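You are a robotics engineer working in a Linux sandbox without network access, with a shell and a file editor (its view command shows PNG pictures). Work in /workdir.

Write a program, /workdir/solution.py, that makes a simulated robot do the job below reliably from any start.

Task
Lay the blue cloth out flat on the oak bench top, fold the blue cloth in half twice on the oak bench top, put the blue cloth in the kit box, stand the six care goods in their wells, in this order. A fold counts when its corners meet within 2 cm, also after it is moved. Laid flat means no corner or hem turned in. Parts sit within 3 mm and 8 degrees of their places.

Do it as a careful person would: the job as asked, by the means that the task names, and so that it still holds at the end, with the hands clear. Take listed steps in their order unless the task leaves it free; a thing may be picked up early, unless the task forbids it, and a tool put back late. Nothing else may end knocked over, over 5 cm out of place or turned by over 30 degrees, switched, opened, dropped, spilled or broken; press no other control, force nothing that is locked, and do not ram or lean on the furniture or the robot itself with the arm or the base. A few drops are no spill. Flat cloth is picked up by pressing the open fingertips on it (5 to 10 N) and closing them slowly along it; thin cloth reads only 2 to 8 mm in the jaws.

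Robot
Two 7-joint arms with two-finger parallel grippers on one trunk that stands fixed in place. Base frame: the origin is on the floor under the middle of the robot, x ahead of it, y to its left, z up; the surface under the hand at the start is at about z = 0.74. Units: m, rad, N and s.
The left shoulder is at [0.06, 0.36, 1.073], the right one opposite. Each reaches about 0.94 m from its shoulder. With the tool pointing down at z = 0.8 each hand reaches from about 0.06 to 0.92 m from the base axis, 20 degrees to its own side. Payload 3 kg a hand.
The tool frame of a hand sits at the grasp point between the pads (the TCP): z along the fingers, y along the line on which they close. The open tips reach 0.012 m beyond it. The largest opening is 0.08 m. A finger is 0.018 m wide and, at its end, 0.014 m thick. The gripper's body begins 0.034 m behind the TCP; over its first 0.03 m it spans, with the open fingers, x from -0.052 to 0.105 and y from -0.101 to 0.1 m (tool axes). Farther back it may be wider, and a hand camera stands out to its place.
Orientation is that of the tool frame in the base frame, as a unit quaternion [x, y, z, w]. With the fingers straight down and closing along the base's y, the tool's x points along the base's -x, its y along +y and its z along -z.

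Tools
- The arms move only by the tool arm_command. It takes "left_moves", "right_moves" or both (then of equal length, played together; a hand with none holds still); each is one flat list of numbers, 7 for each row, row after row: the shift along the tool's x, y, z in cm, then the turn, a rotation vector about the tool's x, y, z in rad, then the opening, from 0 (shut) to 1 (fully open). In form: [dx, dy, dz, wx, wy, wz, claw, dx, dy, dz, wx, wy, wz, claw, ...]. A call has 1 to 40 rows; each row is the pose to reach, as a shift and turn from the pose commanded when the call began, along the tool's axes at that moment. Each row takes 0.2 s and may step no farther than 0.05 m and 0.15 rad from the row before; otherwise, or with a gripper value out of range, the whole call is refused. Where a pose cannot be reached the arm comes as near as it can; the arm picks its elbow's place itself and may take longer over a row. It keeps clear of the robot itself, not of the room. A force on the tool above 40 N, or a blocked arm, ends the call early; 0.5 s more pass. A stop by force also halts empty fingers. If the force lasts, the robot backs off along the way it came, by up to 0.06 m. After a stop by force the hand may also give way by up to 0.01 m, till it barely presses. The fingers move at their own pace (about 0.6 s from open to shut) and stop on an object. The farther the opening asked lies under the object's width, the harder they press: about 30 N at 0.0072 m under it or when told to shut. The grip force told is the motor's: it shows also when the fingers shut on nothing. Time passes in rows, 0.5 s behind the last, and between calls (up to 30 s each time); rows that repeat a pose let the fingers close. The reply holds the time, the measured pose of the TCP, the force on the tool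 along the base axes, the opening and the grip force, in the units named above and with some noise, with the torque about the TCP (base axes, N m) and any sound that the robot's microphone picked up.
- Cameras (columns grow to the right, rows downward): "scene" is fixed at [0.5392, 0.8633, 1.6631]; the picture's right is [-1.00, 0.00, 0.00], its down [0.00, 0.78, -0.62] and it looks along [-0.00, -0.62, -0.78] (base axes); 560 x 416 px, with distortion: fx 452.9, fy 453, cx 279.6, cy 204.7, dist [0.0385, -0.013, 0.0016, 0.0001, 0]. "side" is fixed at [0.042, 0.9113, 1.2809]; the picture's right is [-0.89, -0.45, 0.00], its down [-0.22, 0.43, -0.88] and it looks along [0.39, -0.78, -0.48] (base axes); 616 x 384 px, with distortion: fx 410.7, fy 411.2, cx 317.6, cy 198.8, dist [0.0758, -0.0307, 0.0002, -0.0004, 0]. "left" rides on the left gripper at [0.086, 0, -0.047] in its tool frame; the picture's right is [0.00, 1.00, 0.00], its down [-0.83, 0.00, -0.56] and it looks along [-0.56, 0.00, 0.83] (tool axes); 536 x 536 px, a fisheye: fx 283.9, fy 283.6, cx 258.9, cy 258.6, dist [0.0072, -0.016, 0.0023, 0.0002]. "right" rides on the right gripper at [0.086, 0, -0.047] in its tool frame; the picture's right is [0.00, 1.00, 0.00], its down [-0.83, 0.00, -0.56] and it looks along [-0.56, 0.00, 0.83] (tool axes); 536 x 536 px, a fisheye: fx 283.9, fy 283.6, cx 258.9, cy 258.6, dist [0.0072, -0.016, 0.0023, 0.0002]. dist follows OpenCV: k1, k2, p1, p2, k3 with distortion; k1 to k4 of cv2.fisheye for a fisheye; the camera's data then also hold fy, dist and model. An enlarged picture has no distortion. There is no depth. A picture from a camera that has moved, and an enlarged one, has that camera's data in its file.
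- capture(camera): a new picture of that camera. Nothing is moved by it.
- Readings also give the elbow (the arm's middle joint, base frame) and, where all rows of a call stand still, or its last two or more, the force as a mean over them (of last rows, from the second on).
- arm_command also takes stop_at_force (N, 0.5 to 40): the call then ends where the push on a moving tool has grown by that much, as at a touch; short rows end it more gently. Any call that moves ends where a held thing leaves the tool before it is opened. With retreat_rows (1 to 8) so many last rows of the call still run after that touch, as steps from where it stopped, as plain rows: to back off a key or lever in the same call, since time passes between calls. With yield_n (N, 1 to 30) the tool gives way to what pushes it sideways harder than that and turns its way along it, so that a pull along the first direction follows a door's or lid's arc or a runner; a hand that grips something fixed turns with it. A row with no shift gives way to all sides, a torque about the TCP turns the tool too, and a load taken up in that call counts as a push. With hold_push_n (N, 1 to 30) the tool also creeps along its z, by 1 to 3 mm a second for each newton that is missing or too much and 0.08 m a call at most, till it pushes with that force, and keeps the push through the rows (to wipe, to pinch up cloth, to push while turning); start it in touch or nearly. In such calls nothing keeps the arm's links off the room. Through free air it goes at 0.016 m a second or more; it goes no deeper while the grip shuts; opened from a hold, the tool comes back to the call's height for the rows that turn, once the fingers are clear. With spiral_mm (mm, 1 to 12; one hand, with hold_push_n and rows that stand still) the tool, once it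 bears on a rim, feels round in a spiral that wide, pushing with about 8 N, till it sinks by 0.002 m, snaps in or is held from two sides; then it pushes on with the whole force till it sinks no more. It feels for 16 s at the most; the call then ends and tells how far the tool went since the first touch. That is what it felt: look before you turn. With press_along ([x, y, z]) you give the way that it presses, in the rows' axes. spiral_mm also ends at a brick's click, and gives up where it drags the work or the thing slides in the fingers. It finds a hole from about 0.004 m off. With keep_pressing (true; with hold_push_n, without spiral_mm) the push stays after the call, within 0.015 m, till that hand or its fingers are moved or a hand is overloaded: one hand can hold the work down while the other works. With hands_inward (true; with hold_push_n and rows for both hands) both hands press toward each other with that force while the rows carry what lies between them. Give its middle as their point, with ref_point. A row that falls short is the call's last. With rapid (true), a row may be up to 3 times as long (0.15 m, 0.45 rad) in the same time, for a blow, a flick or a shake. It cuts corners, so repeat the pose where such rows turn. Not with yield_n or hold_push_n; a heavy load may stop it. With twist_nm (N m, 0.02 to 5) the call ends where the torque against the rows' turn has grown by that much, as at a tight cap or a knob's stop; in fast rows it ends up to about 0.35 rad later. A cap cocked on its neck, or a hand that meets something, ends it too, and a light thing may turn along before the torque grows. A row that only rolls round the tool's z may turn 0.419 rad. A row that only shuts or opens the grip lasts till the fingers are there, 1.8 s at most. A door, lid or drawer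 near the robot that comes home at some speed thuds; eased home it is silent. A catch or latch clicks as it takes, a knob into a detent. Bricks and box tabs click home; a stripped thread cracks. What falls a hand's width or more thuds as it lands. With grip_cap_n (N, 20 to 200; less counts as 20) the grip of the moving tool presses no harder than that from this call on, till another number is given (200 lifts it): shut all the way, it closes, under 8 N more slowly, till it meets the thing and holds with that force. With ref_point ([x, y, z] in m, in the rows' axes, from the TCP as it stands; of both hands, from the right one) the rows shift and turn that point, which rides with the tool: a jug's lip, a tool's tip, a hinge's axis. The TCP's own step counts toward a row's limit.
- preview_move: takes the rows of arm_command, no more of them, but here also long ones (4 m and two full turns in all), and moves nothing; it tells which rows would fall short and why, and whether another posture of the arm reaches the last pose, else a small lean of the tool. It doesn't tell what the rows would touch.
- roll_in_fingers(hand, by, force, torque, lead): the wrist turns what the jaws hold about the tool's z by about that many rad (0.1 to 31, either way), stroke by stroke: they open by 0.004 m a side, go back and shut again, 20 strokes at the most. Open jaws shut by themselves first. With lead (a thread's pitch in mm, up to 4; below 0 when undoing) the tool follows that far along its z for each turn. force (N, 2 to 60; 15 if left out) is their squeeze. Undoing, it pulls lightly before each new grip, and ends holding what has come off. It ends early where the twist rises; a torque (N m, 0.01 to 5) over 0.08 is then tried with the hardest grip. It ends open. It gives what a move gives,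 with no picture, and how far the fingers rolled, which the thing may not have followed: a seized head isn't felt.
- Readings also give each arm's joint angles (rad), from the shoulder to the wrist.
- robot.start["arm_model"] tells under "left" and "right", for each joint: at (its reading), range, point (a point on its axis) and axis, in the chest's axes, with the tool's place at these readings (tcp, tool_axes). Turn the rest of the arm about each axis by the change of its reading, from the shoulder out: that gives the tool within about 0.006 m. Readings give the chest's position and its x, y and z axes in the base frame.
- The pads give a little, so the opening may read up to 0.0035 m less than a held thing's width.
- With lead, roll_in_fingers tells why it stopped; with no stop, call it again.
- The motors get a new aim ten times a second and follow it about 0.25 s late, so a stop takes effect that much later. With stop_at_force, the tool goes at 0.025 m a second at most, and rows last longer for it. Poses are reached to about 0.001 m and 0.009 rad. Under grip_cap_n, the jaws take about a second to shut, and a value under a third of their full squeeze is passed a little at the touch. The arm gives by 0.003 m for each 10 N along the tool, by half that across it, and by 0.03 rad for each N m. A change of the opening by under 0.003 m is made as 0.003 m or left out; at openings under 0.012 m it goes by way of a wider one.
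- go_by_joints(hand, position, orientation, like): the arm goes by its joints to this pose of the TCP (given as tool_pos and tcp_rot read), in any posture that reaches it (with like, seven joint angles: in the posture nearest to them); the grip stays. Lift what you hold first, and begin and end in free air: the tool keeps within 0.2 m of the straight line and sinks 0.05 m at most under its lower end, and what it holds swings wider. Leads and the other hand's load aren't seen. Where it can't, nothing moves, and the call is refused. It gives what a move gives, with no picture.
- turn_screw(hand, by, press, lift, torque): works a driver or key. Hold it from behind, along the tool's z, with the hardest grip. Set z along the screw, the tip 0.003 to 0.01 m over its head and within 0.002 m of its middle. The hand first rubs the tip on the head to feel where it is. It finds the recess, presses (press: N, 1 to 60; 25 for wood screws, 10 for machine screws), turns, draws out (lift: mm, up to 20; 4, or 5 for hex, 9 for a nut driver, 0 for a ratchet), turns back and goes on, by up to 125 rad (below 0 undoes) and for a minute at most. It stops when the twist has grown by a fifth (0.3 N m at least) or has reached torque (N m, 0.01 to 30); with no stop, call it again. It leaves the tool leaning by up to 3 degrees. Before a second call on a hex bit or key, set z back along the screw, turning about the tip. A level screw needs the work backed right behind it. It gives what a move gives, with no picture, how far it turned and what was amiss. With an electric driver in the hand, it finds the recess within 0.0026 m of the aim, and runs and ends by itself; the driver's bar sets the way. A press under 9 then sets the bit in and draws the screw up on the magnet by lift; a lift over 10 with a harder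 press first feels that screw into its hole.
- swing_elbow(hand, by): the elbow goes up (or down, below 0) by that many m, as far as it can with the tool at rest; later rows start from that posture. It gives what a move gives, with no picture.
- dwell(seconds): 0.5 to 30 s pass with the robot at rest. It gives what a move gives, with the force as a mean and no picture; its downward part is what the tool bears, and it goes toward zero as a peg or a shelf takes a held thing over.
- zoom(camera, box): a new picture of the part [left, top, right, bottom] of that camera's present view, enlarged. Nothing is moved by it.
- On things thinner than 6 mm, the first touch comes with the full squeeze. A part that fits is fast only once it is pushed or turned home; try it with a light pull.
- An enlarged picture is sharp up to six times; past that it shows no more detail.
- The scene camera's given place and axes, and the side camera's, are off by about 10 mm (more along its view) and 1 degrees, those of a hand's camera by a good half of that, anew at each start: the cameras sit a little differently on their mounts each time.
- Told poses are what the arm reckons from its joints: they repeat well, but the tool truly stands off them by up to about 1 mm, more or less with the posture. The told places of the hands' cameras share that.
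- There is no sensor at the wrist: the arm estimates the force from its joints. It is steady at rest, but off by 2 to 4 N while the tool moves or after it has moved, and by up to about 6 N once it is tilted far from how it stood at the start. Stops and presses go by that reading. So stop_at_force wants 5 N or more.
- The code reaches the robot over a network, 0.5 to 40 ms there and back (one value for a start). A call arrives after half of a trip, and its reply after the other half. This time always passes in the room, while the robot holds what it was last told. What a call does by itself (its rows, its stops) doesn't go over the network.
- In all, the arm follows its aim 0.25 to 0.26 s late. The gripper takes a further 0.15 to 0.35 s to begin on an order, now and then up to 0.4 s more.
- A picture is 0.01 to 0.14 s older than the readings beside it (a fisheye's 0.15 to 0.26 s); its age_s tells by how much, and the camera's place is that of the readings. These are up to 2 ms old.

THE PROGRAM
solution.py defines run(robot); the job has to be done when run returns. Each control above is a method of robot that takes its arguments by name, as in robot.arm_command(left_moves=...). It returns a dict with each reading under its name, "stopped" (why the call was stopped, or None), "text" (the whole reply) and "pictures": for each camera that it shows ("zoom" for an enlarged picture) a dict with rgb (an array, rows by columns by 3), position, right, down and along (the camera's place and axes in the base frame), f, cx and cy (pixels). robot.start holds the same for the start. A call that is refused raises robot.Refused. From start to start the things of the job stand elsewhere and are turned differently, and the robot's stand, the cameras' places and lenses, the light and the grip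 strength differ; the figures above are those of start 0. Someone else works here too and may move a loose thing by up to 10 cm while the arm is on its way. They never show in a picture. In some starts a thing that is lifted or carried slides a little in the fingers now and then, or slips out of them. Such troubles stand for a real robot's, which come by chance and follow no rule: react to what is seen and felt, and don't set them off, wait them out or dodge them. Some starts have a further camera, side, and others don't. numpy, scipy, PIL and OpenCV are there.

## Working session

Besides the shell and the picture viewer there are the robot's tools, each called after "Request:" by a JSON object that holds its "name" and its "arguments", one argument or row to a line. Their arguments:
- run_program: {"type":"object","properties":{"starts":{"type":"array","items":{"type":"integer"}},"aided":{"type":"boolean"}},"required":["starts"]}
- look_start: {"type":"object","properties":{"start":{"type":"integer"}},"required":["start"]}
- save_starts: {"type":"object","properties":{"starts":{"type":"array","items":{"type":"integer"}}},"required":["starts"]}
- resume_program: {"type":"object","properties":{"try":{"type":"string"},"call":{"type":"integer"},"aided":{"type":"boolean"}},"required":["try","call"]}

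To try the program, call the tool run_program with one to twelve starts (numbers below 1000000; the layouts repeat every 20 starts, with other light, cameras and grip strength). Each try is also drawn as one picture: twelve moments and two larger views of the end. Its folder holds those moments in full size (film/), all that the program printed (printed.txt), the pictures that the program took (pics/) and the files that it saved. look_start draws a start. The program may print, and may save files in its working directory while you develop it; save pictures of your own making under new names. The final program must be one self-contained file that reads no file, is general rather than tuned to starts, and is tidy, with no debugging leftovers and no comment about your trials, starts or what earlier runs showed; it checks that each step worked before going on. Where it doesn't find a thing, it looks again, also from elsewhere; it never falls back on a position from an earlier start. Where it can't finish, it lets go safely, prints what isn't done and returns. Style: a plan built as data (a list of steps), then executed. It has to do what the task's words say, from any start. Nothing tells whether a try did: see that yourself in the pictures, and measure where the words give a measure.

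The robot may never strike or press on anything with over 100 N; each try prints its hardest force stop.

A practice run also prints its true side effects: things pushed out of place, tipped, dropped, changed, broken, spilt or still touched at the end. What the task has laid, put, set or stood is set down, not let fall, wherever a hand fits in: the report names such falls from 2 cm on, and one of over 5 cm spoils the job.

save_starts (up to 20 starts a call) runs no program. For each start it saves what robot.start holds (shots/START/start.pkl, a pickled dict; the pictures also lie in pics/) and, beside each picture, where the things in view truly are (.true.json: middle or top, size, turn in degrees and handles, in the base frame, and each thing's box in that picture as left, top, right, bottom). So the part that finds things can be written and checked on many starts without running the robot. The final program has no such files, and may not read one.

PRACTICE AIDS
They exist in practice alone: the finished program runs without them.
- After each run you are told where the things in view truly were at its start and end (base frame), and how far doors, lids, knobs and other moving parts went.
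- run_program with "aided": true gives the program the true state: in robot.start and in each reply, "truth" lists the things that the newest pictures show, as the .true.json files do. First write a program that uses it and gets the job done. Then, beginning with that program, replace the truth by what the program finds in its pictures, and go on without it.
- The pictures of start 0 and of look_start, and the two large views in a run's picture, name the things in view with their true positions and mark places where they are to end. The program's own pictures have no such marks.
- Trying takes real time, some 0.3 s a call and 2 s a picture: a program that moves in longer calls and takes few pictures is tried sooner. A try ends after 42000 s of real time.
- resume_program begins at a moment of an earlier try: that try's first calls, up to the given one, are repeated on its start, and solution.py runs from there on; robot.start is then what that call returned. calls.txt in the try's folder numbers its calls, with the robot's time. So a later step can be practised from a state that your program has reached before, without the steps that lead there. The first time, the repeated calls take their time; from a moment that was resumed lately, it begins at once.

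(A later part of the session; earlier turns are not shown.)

```bash
cd /workdir; cat src/a_core.py src/h_plan.py
```

```text
"""Spread a cloth, fold it twice, put it in the kit box and stand six care goods in their wells."""
from collections import Counter, namedtuple
from contextlib import suppress
from functools import partial
from itertools import chain, permutations, product

import cv2
import numpy as np
from scipy.optimize import least_squares, minimize
from scipy.spatial.transform import Rotation

HANDS = ("left", "right")
SHOULDER = {"left": np.array([0.06, 0.36, 1.073]), "right": np.array([0.06, -0.36, 1.073])}
SIDE = {"left": 1, "right": -1}
UPPER_ARM, FOREARM = 0.3266, 0.3928
ELBOW_KINKS = (0.2554, 0.2116)  # how far these two stand off the arm's line when the joints read 0
BENCH_Z = 0.74
TIP = 0.012                     # the fingertips reach this far beyond the TCP
FULL_GAP = 0.08
CLEAR_Z = 0.90                  # a TCP this high passes over everything on the bench
CAMERA_ON_TOOL = np.array([0.086, 0.0, -0.047])

# yaw: the way the hand's camera faces; lean: the way the fingers point (rad); gap: jaw opening
Pose = namedtuple("Pose", "x y z yaw lean_x lean_y gap", defaults=(0.0, 0.0, 0.0, FULL_GAP))


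class Trouble(Exception):
    """A motion or a step did not come out as planned."""


# ---------------------------------------------------------------- geometry

def unit(angle):
    return np.array([np.cos(angle), np.sin(angle)])


def heading(v):
    return float(np.arctan2(v[1], v[0]))


def norm(v):
    return np.linalg.norm(v, axis=-1)


def wrap(angle, centre=0.0, period=2 * np.pi):
    return (angle - centre + period / 2) % period - period / 2 + centre


def turned(v, angle):
    return np.asarray(v) @ np.array([unit(angle), unit(angle + np.pi / 2)])


def at_height(xy, z):
    xy = np.asarray(xy, float)
    return np.concatenate([xy, np.broadcast_to(z, xy.shape[:-1])[..., None]], -1)


def xy_of(pose):
    return np.array(pose[:2])


def shifted(pose, by, dz=0.0):
    return pose._replace(x=pose.x + by[0], y=pose.y + by[1], z=pose.z + dz)


def rotation_of(pose):
    return (Rotation.from_rotvec([pose.lean_y, -pose.lean_x, 0])
            * Rotation.from_euler("z", pose.yaw) * Rotation.from_quat([0, 1, 0, 0]))


def middle_yaw(hand, xy):
    """The yaw at which the last joint is in the middle of its range."""
    return heading(np.asarray(xy) - SHOULDER[hand][:2]) - SIDE[hand] * np.pi / 4


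def wrist_of(hand, pose):
    """From the shoulder to the wrist, with the elbow up."""
    along = rotation_of(pose).apply([0, 0, 1])
    flange = np.array(pose[:3]) - 0.21 * along - SHOULDER[hand]
    outward = at_height(unit(heading(flange)), 0.0)
    outward -= along * (outward @ along)
    return flange - 0.088 * outward / norm(outward)


def posture(hand, pose):
    """The joint angles for a pose, with the elbow over the line from the shoulder to the hand; rough if it leans aside."""
    def angle(a, b, opposite):
        return np.arccos(np.clip((a * a + b * b - opposite ** 2) / (2 * a * b), -1, 1))

    wrist, outward = wrist_of(hand, pose), heading(xy_of(pose) - SHOULDER[hand][:2])
    shoulder = np.arctan2(wrist[:2] @ unit(outward), wrist[2]) - angle(UPPER_ARM, norm(wrist), FOREARM) - ELBOW_KINKS[0]
    elbow = np.pi - angle(UPPER_ARM, FOREARM, norm(wrist)) + sum(ELBOW_KINKS)
    return [-SIDE[hand] * outward, shoulder, 0, elbow, 0, np.pi - shoulder - elbow - unit(outward) @ pose[4:6],
            SIDE[hand] * (pose.yaw - outward)]


def in_reach(hand, pose):
    return (0.222 < norm(wrist_of(hand, pose)) < 0.70 and abs(pose.yaw - middle_yaw(hand, pose[:2])) < 2.65
            and posture(hand, pose)[5] > -0.55)


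def within_reach(hand, pose):
    """The pose, leant towards or away from the shoulder as little as it takes to reach it."""
    outward = unit(heading(xy_of(pose) - SHOULDER[hand][:2]))
    for lean in sorted(np.arange(-0.7, 0.9, 0.05), key=abs):
        leant = pose._replace(lean_x=pose.lean_x + lean * outward[0], lean_y=pose.lean_y + lean * outward[1])
        if 0.235 < norm(wrist_of(hand, leant)) < 0.69:
            return leant
    return pose


def arm_balls(hand, pose):
    """Balls that cover a hand and its forearm, as rows of x, y, z and radius."""
    on_tool = np.array([(0, y, -0.065, 0.04) for y in np.linspace(-0.07, 0.07, 5)]
                       + [(x, 0, -0.055, 0.027) for x in (-0.028, 0.05, 0.085)]
                       + [(0, 0, z, 0.055) for z in (-0.13, -0.17, -0.21, -0.25)])
    wrist = wrist_of(hand, pose)
    sag = np.sqrt(max(0.365 ** 2 - norm(wrist / 2) ** 2, 0.0))
    forearm = SHOULDER[hand] + np.linspace(wrist, 0.45 * wrist + [0, 0, sag], 8)
    return np.vstack([np.c_[rotation_of(pose).apply(on_tool[:, :3]) + pose[:3], on_tool[:, 3]],
                      at_height(forearm, 0.075)])


def room_between(a, b):
    """The least room between two sets of balls."""
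    return (norm(a[:, None, :3] - b[:, :3]) - a[:, 3:] - b[:, 3]).min()


def pitched(xy, z, yaw, pitch, gap=FULL_GAP):
    """A pose whose fingers lean about the line on which they close; above 0 away from the camera."""
    return Pose(*xy, z, yaw, *(pitch * unit(yaw)), gap)


def pitch_of(pose):
    return float(unit(pose.yaw) @ pose[4:6])


def hand_points(pose):
    """Points over the underside of a hand: fingers, body and camera."""
    fingers = [(x, side * (pose.gap / 2 + t * thick), z) for x in (-0.009, 0.009) for side in (-1, 1)
               for t in (0, 0.5, 1) for z, thick in ((TIP, 0.014), (-0.008, 0.014), (-0.022, 0.026))]
    body = list(product(np.linspace(-0.033, 0.033, 5), np.linspace(-0.103, 0.103, 14), [-0.034]))
    stalks = list(product([-0.052, 0.066, 0.085, 0.105], [-0.025, 0, 0.025], [-0.034]))
    wrist = [(*(0.06 * unit(a)), -0.12) for a in np.arange(8) * np.pi / 4]
    return rotation_of(pose).apply(fingers + body + stalks + wrist) + pose[:3]


def clearance(pose, posts, walls):
    """The least room between a hand and the walls or upright posts (rows of x, y, radius, top)."""
    points = hand_points(pose)
    room = np.maximum(norm(points[:, None, :2] - posts[:, :2]) - posts[:, 2], points[:, 2:] - posts[:, 3])
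    return min(room.min(initial=1.0), walls[0] - points[:, 0].max(), points[:, 1].min() - walls[1],
               points[:, 2].min(where=np.arange(len(points)) >= 36, initial=1.0) - BENCH_Z)


def camera_place(pose):
    return rotation_of(pose).apply(CAMERA_ON_TOOL) + pose[:3]


def view_pose(hand, xy, yaw, height, lean=0.3):
    """The pose that puts the hand's camera at this height as nearly over xy as it gets, looking nearly straight down."""
    pose = pitched((0, 0), 0, yaw, -lean)
    x, y, z = at_height(xy, BENCH_Z + height) - camera_place(pose)
    pose = pose._replace(x=x, y=y, z=z)
    outward = unit(heading(xy_of(pose) - SHOULDER[hand][:2]))
    nearby = (shifted(pose, by * outward) for by in sorted(np.arange(-0.7, 0.3, 0.01), key=abs))
    return next((near for near in nearby if 0.25 < norm(wrist_of(hand, near)) < 0.67), pose)


# ---------------------------------------------------------------- cameras

OAK = np.array([190.0, 155.0, 110.0])


def balanced(rgb):
    """The picture, smoothed a little and scaled so that the bench top has its usual colour."""
    image = cv2.GaussianBlur(np.asarray(rgb, np.float32), (0, 0), 0.7)
    r, g, b = np.moveaxis(image, -1, 0)
    oak = (r > 50) & (r > g) & (g > 1.08 * b) & (r > 1.25 * b)
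    gain = OAK / np.median(image[oak], axis=0) if oak.sum() > 500 else 1.0
    return (image * gain).astype(np.float32)


def warmth(colour):
    """About 0.26 on oak, near 0 on grey things, below 0 on blue ones."""
    return (colour[..., 0] - colour[..., 2]) / (colour[..., 0] + colour[..., 2] + 10)


def largest_blob(mask):
    _, labels, stats, _ = cv2.connectedComponentsWithStats(mask.astype(np.uint8))
    return labels == 1 + np.argmax(stats[1:, cv2.CC_STAT_AREA]) if len(stats) > 1 else labels > 0


def outlines(mask, low, grain):
    """The outer outlines of a plan's mask, as places, with their areas."""
    found = cv2.findContours(mask.astype(np.uint8), cv2.RETR_EXTERNAL, cv2.CHAIN_APPROX_NONE)[0]
    return [(c[:, 0, ::-1] * grain + low, cv2.contourArea(c) * grain ** 2) for c in found]


class View:
    """A picture of a hand's fisheye camera, with the means to go between pixels and places."""

    def __init__(self, picture, mount=np.zeros(6)):
        self.picture = picture
        self.colour = balanced(picture["rgb"])
        self.hsv = cv2.cvtColor(self.colour, cv2.COLOR_RGB2HSV)
        self.focal = np.array([picture["f"], picture.get("fy", picture["f"])])
        self.centre = np.array([picture["cx"], picture["cy"]])
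        self.lens = np.r_[picture["dist"][::-1], 1.0]
        self.remount(mount)

    def remount(self, mount):
        """Corrects the told camera place by a shift and a turn, both in the camera's axes."""
        told = np.array([self.picture[k] for k in ("right", "down", "along")], float).T
        self.origin = np.array(self.picture["position"], float) + told @ mount[:3]
        self.axes = told @ Rotation.from_rotvec(mount[3:]).as_matrix()

    def pixels(self, points):
        d = (np.asarray(points, float) - self.origin) @ self.axes
        r = np.maximum(norm(d[..., :2]), 1e-9)
        angle = np.minimum(np.arctan2(r, d[..., 2]), 1.5)
        bent = angle * np.polyval(self.lens, angle ** 2)
        return self.centre + self.focal * d[..., :2] * (bent / r)[..., None]

    def rays(self, pixels):
        d = (np.asarray(pixels, float) - self.centre) / self.focal
        bent = np.maximum(norm(d), 1e-9)
        angle = bent
        for _ in range(5):
            angle = bent / np.polyval(self.lens, angle ** 2)
        return at_height(d * (np.sin(angle) / bent)[..., None], np.cos(angle)) @ self.axes.T

    def places(self, pixels, z):
        """Where the rays of these pixels meet the level plane at height z."""
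        rays = self.rays(pixels)
        return self.origin[:2] + rays[..., :2] * (z - self.origin[2]) / np.minimum(rays[..., 2:], -1e-3)

    def sample(self, image, points):
        """The values of an image-sized array at a two-dimensional array of points."""
        uv = self.pixels(points).astype(np.float32)
        return cv2.remap(image, uv[..., 0], uv[..., 1], cv2.INTER_LINEAR)

    def plan(self, low, high, z, grain):
        """The level plane at height z seen from above: cell [i, j] lies at low + grain * (i, j)."""
        grid = np.meshgrid(*(np.arange(a, b, grain) for a, b in zip(low, high)), indexing="ij")
        return self.sample(self.colour, at_height(np.stack(grid, -1), z))


# ---------------------------------------------------------------- arms

class Arms:
    """Moves the hands through poses given in the base frame and keeps the latest readings."""

    def __init__(self, robot):
        self.robot = robot
        self.readings = dict(robot.start)
        self.asked_gap = {h: FULL_GAP if self.gap(h) > FULL_GAP / 2 else 0.0 for h in HANDS}
        self.mount = {h: np.zeros(6) for h in HANDS}
        self.walls = (np.inf, -np.inf)          # x of the wall ahead, y of the wall on the right

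    def call(self, control, **arguments):
        try:
            reply = getattr(self.robot, control)(**arguments)
        except self.robot.Refused as refusal:
            raise Trouble(f"{control} was refused: {refusal}")
        self.readings.update(reply)
        return reply

    def gap(self, hand):
        return float(self.readings[hand + "_opening"])

    def force(self, hand):
        return np.array(self.readings[hand + "_force"], float)

    def pose(self, hand):
        position = self.readings[hand + "_tool_pos"]
        rotation = Rotation.from_quat(self.readings[hand + "_tcp_rot"])
        along = rotation.apply([0, 0, 1])
        lean = unit(heading(along)) * np.arctan2(norm(along[:2]), -along[2])
        upright = Rotation.from_rotvec([-lean[1], lean[0], 0]) * rotation
        yaw = wrap(heading(upright.apply([-1, 0, 0])), middle_yaw(hand, position[:2]))
        return Pose(*position, yaw, *lean, self.asked_gap[hand])

    def span(self):
        return norm(xy_of(self.pose("left")) - xy_of(self.pose("right")))

    def look(self, hand):
        return View(self.call("capture", camera=hand)["pictures"][hand], self.mount[hand])

    def rows(self, hand, poses):
        now = self.pose(hand)
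        back = rotation_of(now).inv()
        return [round(float(v), 5) for p in poses
                for v in (*back.apply(np.subtract(p[:3], now[:3])) * 100,
                          *(back * rotation_of(p)).as_rotvec(), np.clip(p.gap / FULL_GAP, 0, 1))]

    def move(self, ways, step=0.045, lead=0, rest=0, **options):
        """Takes each hand through its list of poses, together. Returns why it stopped, or None."""
        last = {h: self.pose(h) for h in ways}
        paths = {h: [last[h]] * lead for h in ways}
        for i in range(max(map(len, ways.values()))):
            goal = {h: way[min(i, len(way) - 1)] for h, way in ways.items()}
            change = {h: np.subtract(goal[h], last[h]) for h in ways}
            count = int(np.ceil(max(max(norm(c[:3]) / step, norm(c[3:6]) / 0.13) for c in change.values())))
            if count == 0 and (i == 0 or any(c[6] for c in change.values())):
                count = 1
            for h in ways:
                paths[h] += [Pose(*(last[h] + change[h] * (k + 1) / count))._replace(gap=goal[h].gap)
                             for k in range(count)]
            last = goal
        paths = {h: path + path[-1:] * rest for h, path in paths.items()}
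        rows = 40 if all(np.ptp([p.yaw for p in path]) < 2.6 for path in paths.values()) else 20
        for i in range(0, max(map(len, paths.values())), rows):
            part = {h: path[i:i + rows] for h, path in paths.items()}
            reply = self.call("arm_command", **{h + "_moves": self.rows(h, part[h]) for h in ways}, **options)
            self.asked_gap.update({h: part[h][-1].gap for h in ways})
            if reply["stopped"]:
                return reply["stopped"]
        return None

    def go(self, ways, within=0.015, **options):
        """Like move, but the hands have to arrive."""
        stopped = self.move(ways, **options)
        if stopped:
            raise Trouble(f"stopped on the way: {stopped}")
        for hand, way in ways.items():
            miss = np.subtract(self.pose(hand), way[-1])
            if norm(miss[:3]) > within or norm(miss[3:6]) > 10 * within:
                raise Trouble(f"the {hand} hand fell short")

    def route(self, hand, goal):
        """Up, off the walls, round the shoulder rather than past it, and down to the goal."""
        def inside(pose):
            return pose._replace(x=min(pose.x, self.walls[0] - 0.14), y=max(pose.y, self.walls[1] + 0.14))

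        start, end = (p._replace(z=max(p.z, CLEAR_Z)) for p in (self.pose(hand), goal))
        half = Pose(*np.add(inside(start), inside(end)) / 2)._replace(gap=goal.gap)
        out = [xy_of(p) - SHOULDER[hand][:2] for p in (half, start, end)]
        detour = max(0.0, min(0.36, (norm(out[1]) + norm(out[2])) / 2) - norm(out[0]))
        return [start, inside(start), shifted(half, unit(heading(out[0])) * detour), inside(end), end, goal]

    def travel(self, goals, **options):
        self.go({h: self.route(h, goal) for h, goal in goals.items()}, **options)

    def reach(self, goal, **options):
        """Takes the right hand there. Beside the wall it turns first, by its joints: turning on the way swings the elbow out."""
        start, inside = self.route("right", goal)[:2]
        turn = goal.yaw - middle_yaw("right", goal[:2]) - inside.yaw + middle_yaw("right", inside[:2])
        if self.has_strayed("right") or abs(turn) > 0.6 and self.walls[1] > SHOULDER["right"][1] - 0.3:
            inside = inside._replace(z=max(inside.z, CLEAR_Z + 0.04))
            self.go({"right": [start, inside]}, **options)
            self.by_joints("right", inside._replace(yaw=inside.yaw + turn))
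        self.travel({"right": goal}, **options)

    def has_strayed(self, hand):
        """Whether the elbow is off to one side."""
        return abs(self.readings[hand + "_joint angles"][2]) > 0.45

    def by_joints(self, hand, pose):
        with suppress(Trouble):
            self.call("go_by_joints", hand=hand, position=[float(v) for v in pose[:3]],
                      orientation=rotation_of(pose).as_quat().tolist(), like=[float(v) for v in posture(hand, pose)])

    def look_from(self, hand, poses):
        """A picture of this hand's camera, once the hands are at about these poses, high over the bench."""
        self.travel(poses, within=0.06, rest=1)
        view = self.look(hand)
        for moved in filter(self.has_strayed, poses):
            self.by_joints(moved, self.pose(moved))
        return view

    def park_left(self):
        if norm(np.subtract(self.pose("left"), parked("left"))[:4]) > 0.05:
            self.travel({"left": parked("left")}, within=0.06)

    def part_hands(self):
        """Moves the hands up and away from each other, as far as they will go."""
        across = unit(heading(xy_of(self.pose("left")) - xy_of(self.pose("right")))) + [0, 1]
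        for hand in HANDS * 2:
            self.move({hand: [shifted(self.pose(hand), 0.02 * SIDE[hand] * across, 0.03)]})

    def set_gap(self, hands, gap, **options):
        self.move({h: [self.pose(h)._replace(gap=gap)] for h in hands}, **options)


def parked(hand):
    return Pose(0.56, 0.38 * SIDE[hand], 1.02)



# ---------------------------------------------------------------- the plan

# undo: how to let go after a failure; back: how many steps earlier to begin again; vital: later steps depend on it
Step = namedtuple("Step", "name action undo tries back vital", defaults=(3, 0, True))


def make_plan(arms):
    room = Room(arms)
    goods, cloth = Goods(arms, room), Cloth(arms, room)
    spreader, folder = Spreader(cloth), Folder(cloth)
    return [
        Step("look over the bench", room.survey, arms.part_hands),
        *[Step(f"get the {good.name} out of the cloth's way", partial(goods.clear_away, good), goods.let_go,
               tries=5, vital=False) for good in GOODS],
        Step("lay the cloth out flat", spreader.spread, cloth.let_go, tries=2),
        Step("fold the cloth in half", folder.fold_first, cloth.let_go, tries=6, back=1),
        Step("fold the cloth in half again", folder.fold_second, cloth.let_go, tries=6, back=2),
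        Step("bring the cloth's corners together", folder.neaten, cloth.let_go, tries=6, back=3),
        Step("put the cloth in the kit box", folder.stow, cloth.let_go, tries=5, back=4),
        *[Step(f"stand the {good.name} in its well", partial(goods.stand_in_well, good), goods.let_go,
               tries=5, vital=False) for good in GOODS],
        Step("have every good in its well", goods.check_all, goods.let_go, tries=4, back=len(GOODS), vital=False),
        Step("have the cloth still folded in the box", partial(folder.check_stowed, 0.015), arms.part_hands,
             tries=2, vital=False),
    ]


def execute(plan):
    """Takes the steps in their order, repeating those that fail. Returns the names of those not done."""
    failures, done, index = Counter(), set(), 0
    while index < len(plan):
        step = plan[index]
        try:
            step.action()
            done.add(index)
            index += 1
        except Trouble as trouble:
            print(f"could not {step.name}: {trouble}")
            with suppress(Trouble):
                step.undo()
            failures[index] += 1
            done -= set(range(index - step.back, index + 1)) if step.vital else {index}
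            if failures[index] < step.tries:
                index -= step.back
            elif step.vital:
                break
            else:
                failures[index] = 0
                index += 1
    return [step.name for index, step in enumerate(plan) if index not in done]


def run(robot):
    arms = Arms(robot)
    left_undone = execute(make_plan(arms))
    with suppress(Trouble):
        arms.travel({hand: parked(hand) for hand in HANDS})
    print("not done: " + "; ".join(left_undone) if left_undone else "the job is done")
```

```bash
cd /workdir; sed -n 1,520p src/g_cloth.py
```

```text
# ---------------------------------------------------------------- handling the cloth

TOUCH_Z = BENCH_Z + TIP + 0.006     # of the TCP, just short of pressing on the cloth
PINCH_GAP = 0.044
SWINGS = (0, -0.4, 0.4, -0.8, 0.8)


class Cloth:
    """Looks at the cloth, pinches it and lets it go."""

    def __init__(self, arms, room):
        self.arms, self.room = arms, room
        self.shape = None
        self.shunned = []           # hands and places at which a pinch has just failed

    def outline_in(self, view, grain=0.001):
        room = self.room
        low, high = room.edges[[0, 2]] + 0.003, room.edges[[1, 3]] - 0.003
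        plan = view.plan(low, high, BENCH_Z + 0.002, grain)
        blue = ((warmth(plan) < -0.02) & (plan[..., 1] > plan[..., 0])).astype(np.uint8)
        box = room.bay + turned([(-0.11, -0.11), (-0.11, 0.11), (0.22, 0.11), (0.22, -0.11)], room.box_heading())
        in_box = cv2.fillConvexPoly(np.zeros_like(blue), np.int32((box - low)[:, ::-1] / grain), 1)
        blue &= (in_box == 0) | (plan[..., 1] > 1.28 * plan[..., 0] + 3)
        found = outlines(cv2.morphologyEx(blue, cv2.MORPH_OPEN, np.ones((3, 3))), low, grain)
        outline, area = max(found, key=lambda f: f[1], default=(None, 0.0))
        return Shape(outline) if area > 0.004 else None

    def aside(self, hand):
        """Where a hand waits while the other one works on the cloth."""
        return Pose(0.58, self.room.work[1] + 0.44 * SIDE[hand], 0.96, -SIDE[hand] * np.pi / 2)

    def see(self, around=None):
        """Finds the cloth's outline from above; looks from elsewhere if it is not under the camera."""
        work = self.room.work
        if around is None:
            around = work if self.shape else work + [0, 0.15]
        for shift in ((0, 0), (0, 0.25), (0, -0.25), (0.15, 0.1), (-0.1, 0.1)):
            above = {h: view_pose(h, around - [0, 0.02 * SIDE[h]], -SIDE[h] * np.pi / 2, 0.38, 0.45) for h in HANDS}
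            hand, other = sorted(HANDS, key=lambda h: norm(camera_place(above[h])[:2] - around) + 0.015 * SIDE[h])
            self.shape = self.outline_in(self.arms.look_from(hand, {other: self.aside(other), hand: above[hand]}))
            if self.shape and norm(self.shape.middle - around) < 0.13:
                return self.shape
            around = self.shape.middle if self.shape else work + shift
        raise Trouble("the cloth is not to be seen")

    def pinch_poses(self, hand, xy, ridge, gap, swings=(0,)):
        """Poses that pinch up a ridge of about this heading at xy, the plainest first, with their cost."""
        middle, options = middle_yaw(hand, xy), []
        cramped = 4 * max(0.42 - norm(xy - SHOULDER[hand][:2]), 0.0)
        shunned = any(h == hand and norm(xy - place) < 0.01 for h, place in self.shunned)
        for flip, swing, pitch in product((0, np.pi), swings, (0, -0.15, 0.15, -0.3, 0.3, 0.45)):
            pose = pitched(xy, TOUCH_Z, wrap(ridge + flip + swing, middle), pitch, gap)
            if in_reach(hand, pose) and self.room.clearance(pose) > 0.004 and not shunned:
                options.append((cramped + 0.5 * abs(swing) + abs(pitch) + 0.03 * abs(pose.yaw - middle), pose))
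        return sorted(options)

    def pinch_one(self, hand, *spot):
        options = self.pinch_poses(hand, *spot)
        if not options:
            raise Trouble(f"the {hand} hand cannot reach the cloth")
        return {hand: options[0][1]}

    def pinch_pair(self, spots, swings=(0,), turn=0.0):
        """The cost of poses for both hands that leave room between the arms, and the poses (None if there are none)."""
        options = [[(cost, pose, arm_balls(hand, pose)) for cost, pose in self.pinch_poses(hand, *spot, swings)
                    if abs(pose.yaw + turn - middle_yaw(hand, self.room.work + [0, 0.12 * SIDE[hand]])) < 2.3]
                   for hand, spot in zip(HANDS, spots)]
        for left, right in sorted(product(*options), key=lambda pair: pair[0][0] + pair[1][0]):
            if room_between(left[2], right[2]) > 0.029:
                return left[0] + right[0], dict(left=left[1], right=right[1])
        return np.inf, None

    def come_down(self, poses):
        """Brings the fingertips to just over the cloth, two hands from outside; an idle hand steps aside."""
        if not poses:
            raise Trouble("the hands cannot both reach the cloth")
        arms = self.arms
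        self.shunned += [(h, xy_of(p)) for h, p in poses.items()]
        ways = {h: arms.route(h, self.aside(h)) for h in HANDS}
        for hand, pose in poses.items():
            outside, above = (within_reach(hand, shifted(pose, by, 0.09)) for by in (apart(poses, hand), (0, 0)))
            ways[hand] = arms.route(hand, outside._replace(z=CLEAR_Z)) + [above, pose._replace(z=pose.z + 0.012)]
        arms.go(ways)
        arms.go({h: [p] for h, p in poses.items()}, step=0.012)

    def pinch(self, poses, drifts=None, force=7):
        """Presses the open fingertips on the cloth and shuts them slowly, drifting so that no hem is strained."""
        arms = self.arms
        self.come_down(poses)
        arms.move({h: [shifted(p, drifts[h] * k if drifts else (0, 0))._replace(gap=p.gap * (1 - k))
                       for k in np.linspace(0, 1, 9)] for h, p in poses.items()}, lead=3, rest=6, hold_push_n=force)
        self.lift(poses, 0.03)
        self.check_hold(poses)

    def gather(self, poses):
        """Pushes up an arch of cloth and shuts the fingers on it once they are off the bench, so that it stays upright."""
        arms = self.arms
        self.come_down(poses)
        arms.move({h: [p] for h, p in poses.items()}, rest=5, hold_push_n=20)
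        arms.move({h: [p._replace(z=arms.pose(h).z, gap=gap) for gap in np.linspace(p.gap, 0.028, 4)]
                   for h, p in poses.items()}, lead=2, rest=5, hold_push_n=20)
        self.lift(poses, 0.016, step=0.006, rest=1)
        arms.set_gap(poses, 0.0)
        self.check_hold(poses)

    def lift(self, hands, height, **options):
        self.arms.move({h: [shifted(self.arms.pose(h), (0, 0), height)] for h in hands}, **options)

    def check_hold(self, hands):
        if min(map(self.arms.gap, hands)) < 0.0007:
            raise Trouble("the cloth is not in the fingers")
        self.shunned = []

    def press_and_slide(self, slides, gap):
        """Presses lightly on the cloth while the hands slide and the fingers open to this gap; then lifts them."""
        arms = self.arms
        poses = {h: arms.pose(h) for h in slides}
        arms.move({h: [shifted(p, slides[h] * k)._replace(gap=p.gap + (gap - p.gap) * k) for k in np.linspace(0, 1, 6)]
                   for h, p in poses.items()}, lead=3, rest=2, hold_push_n=5)
        self.rise(slides)
        self.shunned = []

    def rise(self, hands):
        poses = {h: self.arms.pose(h) for h in hands}
        self.arms.go({h: [within_reach(h, shifted(p, by, dz)) for by, dz in (((0, 0), 0.05), (apart(poses, h), 0.09))]
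                      for h, p in poses.items()}, step=0.025)

    def carry(self, poses, stations, width=None):
        """The ways of one hand, or of two as a pair, through stations (middle, height over the bench, turn so far)."""
        ways = {hand: [] for hand in poses}
        for (middle, height, turn), (hand, pose) in product(stations, poses.items()):
            offset = xy_of(pose) - middle_of(poses)
            xy = middle + turned(offset * width / 2 / norm(offset) if width else offset, turn)
            moved = Pose(*xy, BENCH_Z + height, pose.yaw + turn, *turned(pose[4:6], turn), 0.0)
            ways[hand].append(within_reach(hand, moved))
        return ways

    def let_go(self):
        """Lowers the cloth if it hangs from a hand, opens the fingers and takes the hands away."""
        arms = self.arms
        holding = [h for h in HANDS if arms.asked_gap[h] == 0 and arms.gap(h) > 0.0007]
        if holding:
            arms.move({h: [within_reach(h, arms.pose(h)._replace(z=min(arms.pose(h).z, BENCH_Z + 0.05)))] for h in holding})
            arms.set_gap(holding, 0.04)
        arms.part_hands()


def middle_of(poses):
    return np.mean([xy_of(pose) for pose in poses.values()], axis=0)


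def apart(poses, hand):
    """A step away from the other hand, if there is one: the longer, the closer they are."""
    offset = xy_of(poses[hand]) - middle_of(poses)
    return (len(poses) - 1) * np.clip(0.15 - norm(offset), 0.02, 0.09) * unit(heading(offset))


# ---------------------------------------------------------------- spreading the cloth

class Spreader:
    """Works on the cloth until it lies flat."""

    def __init__(self, cloth):
        self.cloth, self.arms, self.room = cloth, cloth.arms, cloth.room
        self.strokes = []           # their directions, since the cloth was last laid down
        self.held = []              # the places at which it was let go then
        self.largest = 0.0          # the share of its area that has shown at best
        self.stalls = 0             # how often in a row that has not grown

    def spread(self, rounds=40):
        self.strokes, self.held, self.largest, self.stalls = [], [], 0.0, 0
        for done in range(rounds):
            try:
                shape = self.cloth.see()
                if len(self.strokes) >= 2 and shape.is_flat(0.011 + 0.0004 * min(done, 15)):
                    return
                if shape.is_nearly_square() and len(self.strokes) < (4 if shape.share > 0.89 else 2):
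                    self.smooth(shape)
                else:
                    self.rehang(shape)
            except Trouble as trouble:
                print("while spreading the cloth:", trouble)
                self.cloth.let_go()
        raise Trouble("the cloth does not lie flat")

    def rehang(self, shape):
        """Hangs the cloth by two corners and lays it down; where that has not helped, it takes other holds."""
        self.stalls = 0 if shape.share > self.largest + 0.04 else self.stalls + 1
        self.largest, self.strokes = max(self.largest, shape.share), []
        square, doubled = shape.is_nearly_square(), shape.share < 0.65
        over = square and shape.share > 0.88 and max(tip.short for tip in shape.tips()) > BLUNT
        stuck = self.stalls >= (4 if shape.share < 0.7 else 9)
        poses = not stuck and self.best_pair(shape, self.held if square or self.stalls > doubled else [],
                                             deep=doubled and self.stalls % 2)
        if poses:
            self.stretch_and_lay(shape, poses, over)
            self.held = [xy_of(self.arms.pose(hand)) for hand in HANDS]
        else:
            self.largest, self.stalls, self.held = 0.0, 0, []
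            self.tow(shape, aloft=stuck)

    def best_pair(self, shape, shunned, deep):
        """The poses for the two vertices that are most worth holding, or None."""
        dislike = 0.9 + 0.25 * max(self.stalls - 1, 0)
        pairs = [(pair_merit(shape, a, b) - dislike * sum(norm(v.xy - xy) < 0.08 for v in (a, b) for xy in shunned), a, b)
                 for a, b in permutations(shape.vertices, 2)
                 if norm(a.xy - b.xy) > 0.13 and abs(wrap(heading(a.xy - b.xy) - np.pi / 2)) < (1.62 if shunned else 1.45)]
        best = (max((pair[0] for pair in pairs), default=0) - 1.5 - dislike * len(shunned), None)
        for merit, a, b in sorted(pairs, key=lambda pair: -pair[0]):
            if merit < best[0]:
                break
            spots = [spot_at(a, deep), spot_at(b, deep)]
            turn = wrap(np.pi / 2 - heading(spots[0][0] - spots[1][0]))
            cost, poses = self.cloth.pinch_pair(spots, SWINGS, turn)
            best = max(best, (merit - 0.5 * cost - 0.2 * abs(turn), poses), key=lambda option: option[0])
        return best[1]

    def tow(self, shape, aloft):
        """Drags the cloth to the work square; from the box's side, or if it is there already, it goes through the air."""
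        cloth, work = self.cloth, self.room.work
        way = work - shape.middle
        hand = "right" if way[1] > 0.12 else "left"
        aloft = aloft or hand == "right" or norm(way) < 0.05
        ahead = shape.points[np.argmax((shape.points - shape.middle) @ way
                                       - 3 * np.abs(cross(shape.points - shape.middle, way)))]
        xy = shape.middle + (0.6 if aloft or shape.share > 0.4 else 0.1) * (ahead - shape.middle)
        poses = cloth.pinch_one(hand, xy, heading(way), 0.05, (0, -0.5, 0.5, -1.0, 1.0))
        cloth.pinch(poses)
        if aloft:
            stations = [(xy, 0.30, 0), (work + [0.13, 0], 0.28, 0), (work - [0.11, 0], 0.03, 0)]
        else:
            stations = [(xy + way, 0.045, 0), (xy + way, 0.03, 0)]
        self.arms.go(cloth.carry(poses, stations), within=0.04)
        self.arms.set_gap([hand], 0.05)

    def stretch_and_lay(self, shape, poses, over):
        """Hangs the cloth from both hands, draws it taut and lays it down behind them, the other way up if `over`."""
        arms, cloth = self.arms, self.cloth
        across = xy_of(poses["left"]) - xy_of(poses["right"])
        turn = wrap(np.pi / 2 - heading(across))
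        way = np.array([np.sign(cross(across, shape.middle - middle_of(poses))) * (-1 if over else 1), 0])
        give = {h: SIDE[h] * PINCH_GAP / 2 * abs(cross(unit(p.yaw), across)) / norm(across) for h, p in poses.items()}
        cloth.pinch(poses, {h: -give[h] * across / norm(across) * (norm(across) > 0.2) for h in HANDS})
        middle, end = middle_of(poses), self.room.work + way * (CLOTH_SIDE / 2 - 0.03)
        start = np.minimum(end - 0.33 * way + [0, 0.02], 0.80)
        arms.go(cloth.carry(poses, [(middle + (start - middle) * k ** 2, 0.10 + 0.21 * k ** 0.5, turn * k)
                                    for k in np.linspace(0.1, 1, 5)], arms.span()), within=0.04)
        arms.move(cloth.carry(poses, [(start, 0.31, turn)], 0.35), step=0.005, stop_at_force=6)
        end[1] += max(0.0, arms.span() - 0.25) * 0.7
        slope = ((0, 0.29), (0.35, 0.235), (0.92, 0.035), (1, 0.03 if over else TOUCH_Z - BENCH_Z))
        arms.go(cloth.carry(poses, [(start + (end - start) * k, height, turn) for k, height in slope], arms.span()),
                step=0.035)
        if over:
            arms.set_gap(HANDS, PINCH_GAP)
            cloth.rise(HANDS)
        else:
            cloth.press_and_slide({h: 0.015 * way + [0, give[h]] for h in HANDS}, PINCH_GAP)

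    def smooth(self, shape):
        """Strokes two opposite tips outward, presses them down and draws their diagonal straight."""
        def need(ends):
            across = ends[0].xy - ends[1].xy
            again = sum(abs(across @ way) > 0.3 for way in self.strokes)
            return max(end.short for end in ends) - 0.2 * norm(across) - again * (0.012 + (len(self.strokes) == 1))

        tips = [Tip(tip.xy - tip.short * tip.outward, tip.outward, tip.short) if tip.short > BLUNT
                else Tip(corner.xy, tip.outward, 0.0) for tip, corner in zip(shape.tips(), shape.corners)]
        ends = dict(zip(HANDS, max((sorted(tips[i::2], key=lambda tip: -tip.xy[1]) for i in (0, 1)), key=need)))
        across = ends["left"].xy - ends["right"].xy
        outward = {h: SIDE[h] * across / norm(across) for h in HANDS}
        self.strokes.append(outward["left"])
        depth = {h: max(0.05, end.short + 0.03) for h, end in ends.items()}
        poses = self.cloth.pinch_pair([(ends[h].xy - depth[h] * outward[h], heading(across), 0.0) for h in HANDS], SWINGS)[1]
        self.cloth.come_down(poses)
        self.arms.go({h: [shifted(p, reach * outward[h], -0.002) for reach in (0, depth[h] - (0.014 if ends[h].short else 0.021))]
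                      for h, p in poses.items()}, step=0.008)
        slack = max(CLOTH_SIDE * np.sqrt(2) - norm(across) - sum(end.short for end in ends.values()), 0.0)
        self.cloth.press_and_slide({h: outward[h] * min(slack / 2 + 0.003 + 1.5 * ends[h].short, 0.045) for h in HANDS}, 0.0)


def spot_at(vertex, deep):
    """Where to pinch a vertex of the outline, the heading of the ridge, and the opening. A deep pinch takes one layer."""
    inset = 0.055 if deep else np.clip(0.027 / np.tan(vertex.angle / 2), 0.02, 0.035)
    return vertex.xy + inset * unit(vertex.inward), vertex.inward, PINCH_GAP


# ---------------------------------------------------------------- folding the cloth and putting it away

SCOOP_GAP = 0.034
SCOOP_DEPTH = 0.022             # of the finger that stands on the pack, from the pack's edge
TO_THE_RIGHT = np.array([0.0, -1.0])


def scoop_spot(shape, facing):
    """Where open fingers stand astride the pack's edge that faces this way, and that edge's own outward direction."""
    a, b = sorted((corner.xy for corner in shape.corners), key=lambda xy: xy @ facing)[2:]
    middle, way = (a + b) / 2, unit(wrap(heading(a - b) + np.pi / 2, heading(facing), np.pi))
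    edge = shape.points[np.abs(cross(shape.points - middle, way)) < 0.01]
    return middle + way * (((edge - middle) @ way).max() - SCOOP_DEPTH + SCOOP_GAP / 2), way


class Folder:
    """Folds the flat cloth twice and draws it into the box."""

    def __init__(self, cloth):
        self.cloth, self.arms, self.room = cloth, cloth.arms, cloth.room

    def hang_and_lay(self, poses, lifts, turn, end, way, sweep, height):
        """Lifts the cloth by a fold until both halves hang, and lays them down together, the fold leading."""
        arms, cloth = self.arms, self.cloth
        start = end - way * sweep
        arms.go(cloth.carry(poses, [*lifts, (start, 0.17, turn)]), step=0.025, rest=2)
        cloth.check_hold(poses)
        arms.go(cloth.carry(poses, [(start, height, turn), (end - 0.13 * way, 0.105, turn),
                                    (end - 0.015 * way, 0.03, turn), (end, 0.021, turn)]), step=0.025)

    def fold_first(self):
        """Pinches the middle line near both hems and lays the halves down towards the robot."""
        arms, cloth, work, way = self.arms, self.cloth, self.room.work, unit(np.pi)
        centre, lines = cloth.shape.middle_lines()
        line = max(lines, key=lambda line: abs(line[1]))
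        line = line * np.sign(line[1]) * (1 - PINCH_GAP / norm(line))
        poses = cloth.pinch_pair([(centre + SIDE[h] * line / 2, heading(line), PINCH_GAP) for h in HANDS])[1]
        cloth.pinch(poses)
        self.hang_and_lay(poses, [(centre, 0.17, 0)], np.pi / 2 - heading(line), work + 0.085 * way, way, 0.26, 0.15)
        arms.set_gap(poses, 0.03)
        arms.go({h: [within_reach(h, shifted(arms.pose(h), way * 0.03, 0.02))] for h in poses}, step=0.02)
        cloth.rise(poses)
        if not cloth.see(work).is_oblong(CLOTH_SIDE / 2, CLOTH_SIDE, 0.012):
            raise Trouble("the halves do not lie on each other")

    def lay_pack(self, poses, lifts, turn, sweep):
        """Lays what the left hand holds down beside the box, the fold towards it, and looks at it."""
        cloth, bay = self.cloth, self.room.bay
        end = np.array([bay[0], max(bay[1] + BAY_SIDE / 2 + 0.08, 0.0)])
        self.hang_and_lay(poses, lifts, turn, end, TO_THE_RIGHT, sweep, 0.16)
        self.arms.set_gap(poses, 0.02)
        cloth.rise(poses)
        if not cloth.see(end - 0.06 * TO_THE_RIGHT).is_oblong(CLOTH_SIDE / 2, CLOTH_SIDE / 2, 0.022):
            raise Trouble("the quarters do not lie on each other")

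    def fold_second(self):
        """Gathers both plies at the middle of the oblong and lays its halves down together."""
        cloth = self.cloth
        centre, lines = cloth.shape.middle_lines()
        ridge = wrap(heading(min(lines, key=norm)), 0, np.pi)
        poses = cloth.pinch_one("left", centre, ridge, FULL_GAP)
        cloth.gather(poses)
        self.lay_pack(poses, [(centre, 0.17, 0)], -ridge, 0.29)

    def scoop(self, hand, pose, way):
        poses = {hand: shifted(pose, (0, 0), 0.004)}
        self.cloth.pinch(poses, {hand: -way * SCOOP_GAP / 2}, force=6)
        return poses

    def neaten(self, turns=5):
        """Hangs the pack by its fold and lays it down the other way up, until its plies are in line."""
        cloth = self.cloth
        for done in range(turns):
            xy, way = scoop_spot(cloth.shape, TO_THE_RIGHT)
            pose = cloth.pinch_one("left", xy, heading(way) + np.pi / 2, SCOOP_GAP)["left"]
            yaw = wrap(pose.yaw + np.pi + heading(TO_THE_RIGHT) - heading(way), middle_yaw("left", xy))
            self.lay_pack(self.scoop("left", pose, way), [(xy - 0.05 * way, 0.10, 0), (xy - 0.10 * way, 0.17, 0)],
                          yaw - pose.yaw, 0.26)
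            if cloth.shape.is_oblong(CLOTH_SIDE / 2, CLOTH_SIDE / 2, 0.006 + 0.0004 * done):
                return
        raise Trouble("the corners do not meet")

    def stow(self):
        """Scoops up the pack's fold with the right hand and draws the pack over the rim into the box."""
        arms, cloth, room = self.arms, self.cloth, self.room
        room.look_at_box()
        into = unit(room.box_heading())
        xy, way = scoop_spot(cloth.shape, into)
        turn = wrap(heading(into) - heading(way))
        stations = [(xy + 0.015 * way, 0.055, 0)] + [
            (room.bay + into * along, height, turn)
            for along, height in ((-0.11, 0.067), (-0.02, 0.067), (0.045, 0.028), (0.062, 0.023))]
        options = [(min(room.goods_clearance(p) for p in cloth.carry({"right": pose}, stations)["right"]), cost, pose)
                   for cost, pose in cloth.pinch_poses("right", xy, heading(way) + np.pi / 2, SCOOP_GAP)]
        if not options:
            raise Trouble("the right hand cannot reach the pack")
        poses = self.scoop("right", min(options, key=lambda option: option[1] - 50 * min(option[0], 0.015))[2], way)
        arms.go(cloth.carry(poses, stations), step=0.02)
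        arms.set_gap(poses, 0.024)
        cloth.rise(poses)
        room.look_at_box()
        self.check_stowed()

    def check_stowed(self, within=0.012):
        room = self.room
        shape = self.cloth.see(room.bay)
        if np.abs(turned(shape.points - room.bay, -room.box_heading())).max() > BAY_SIDE / 2:
            raise Trouble("the cloth is not inside the box")
        if not shape.is_oblong(CLOTH_SIDE / 2, CLOTH_SIDE / 2, within):
            raise Trouble("the cloth has not stayed folded")
```

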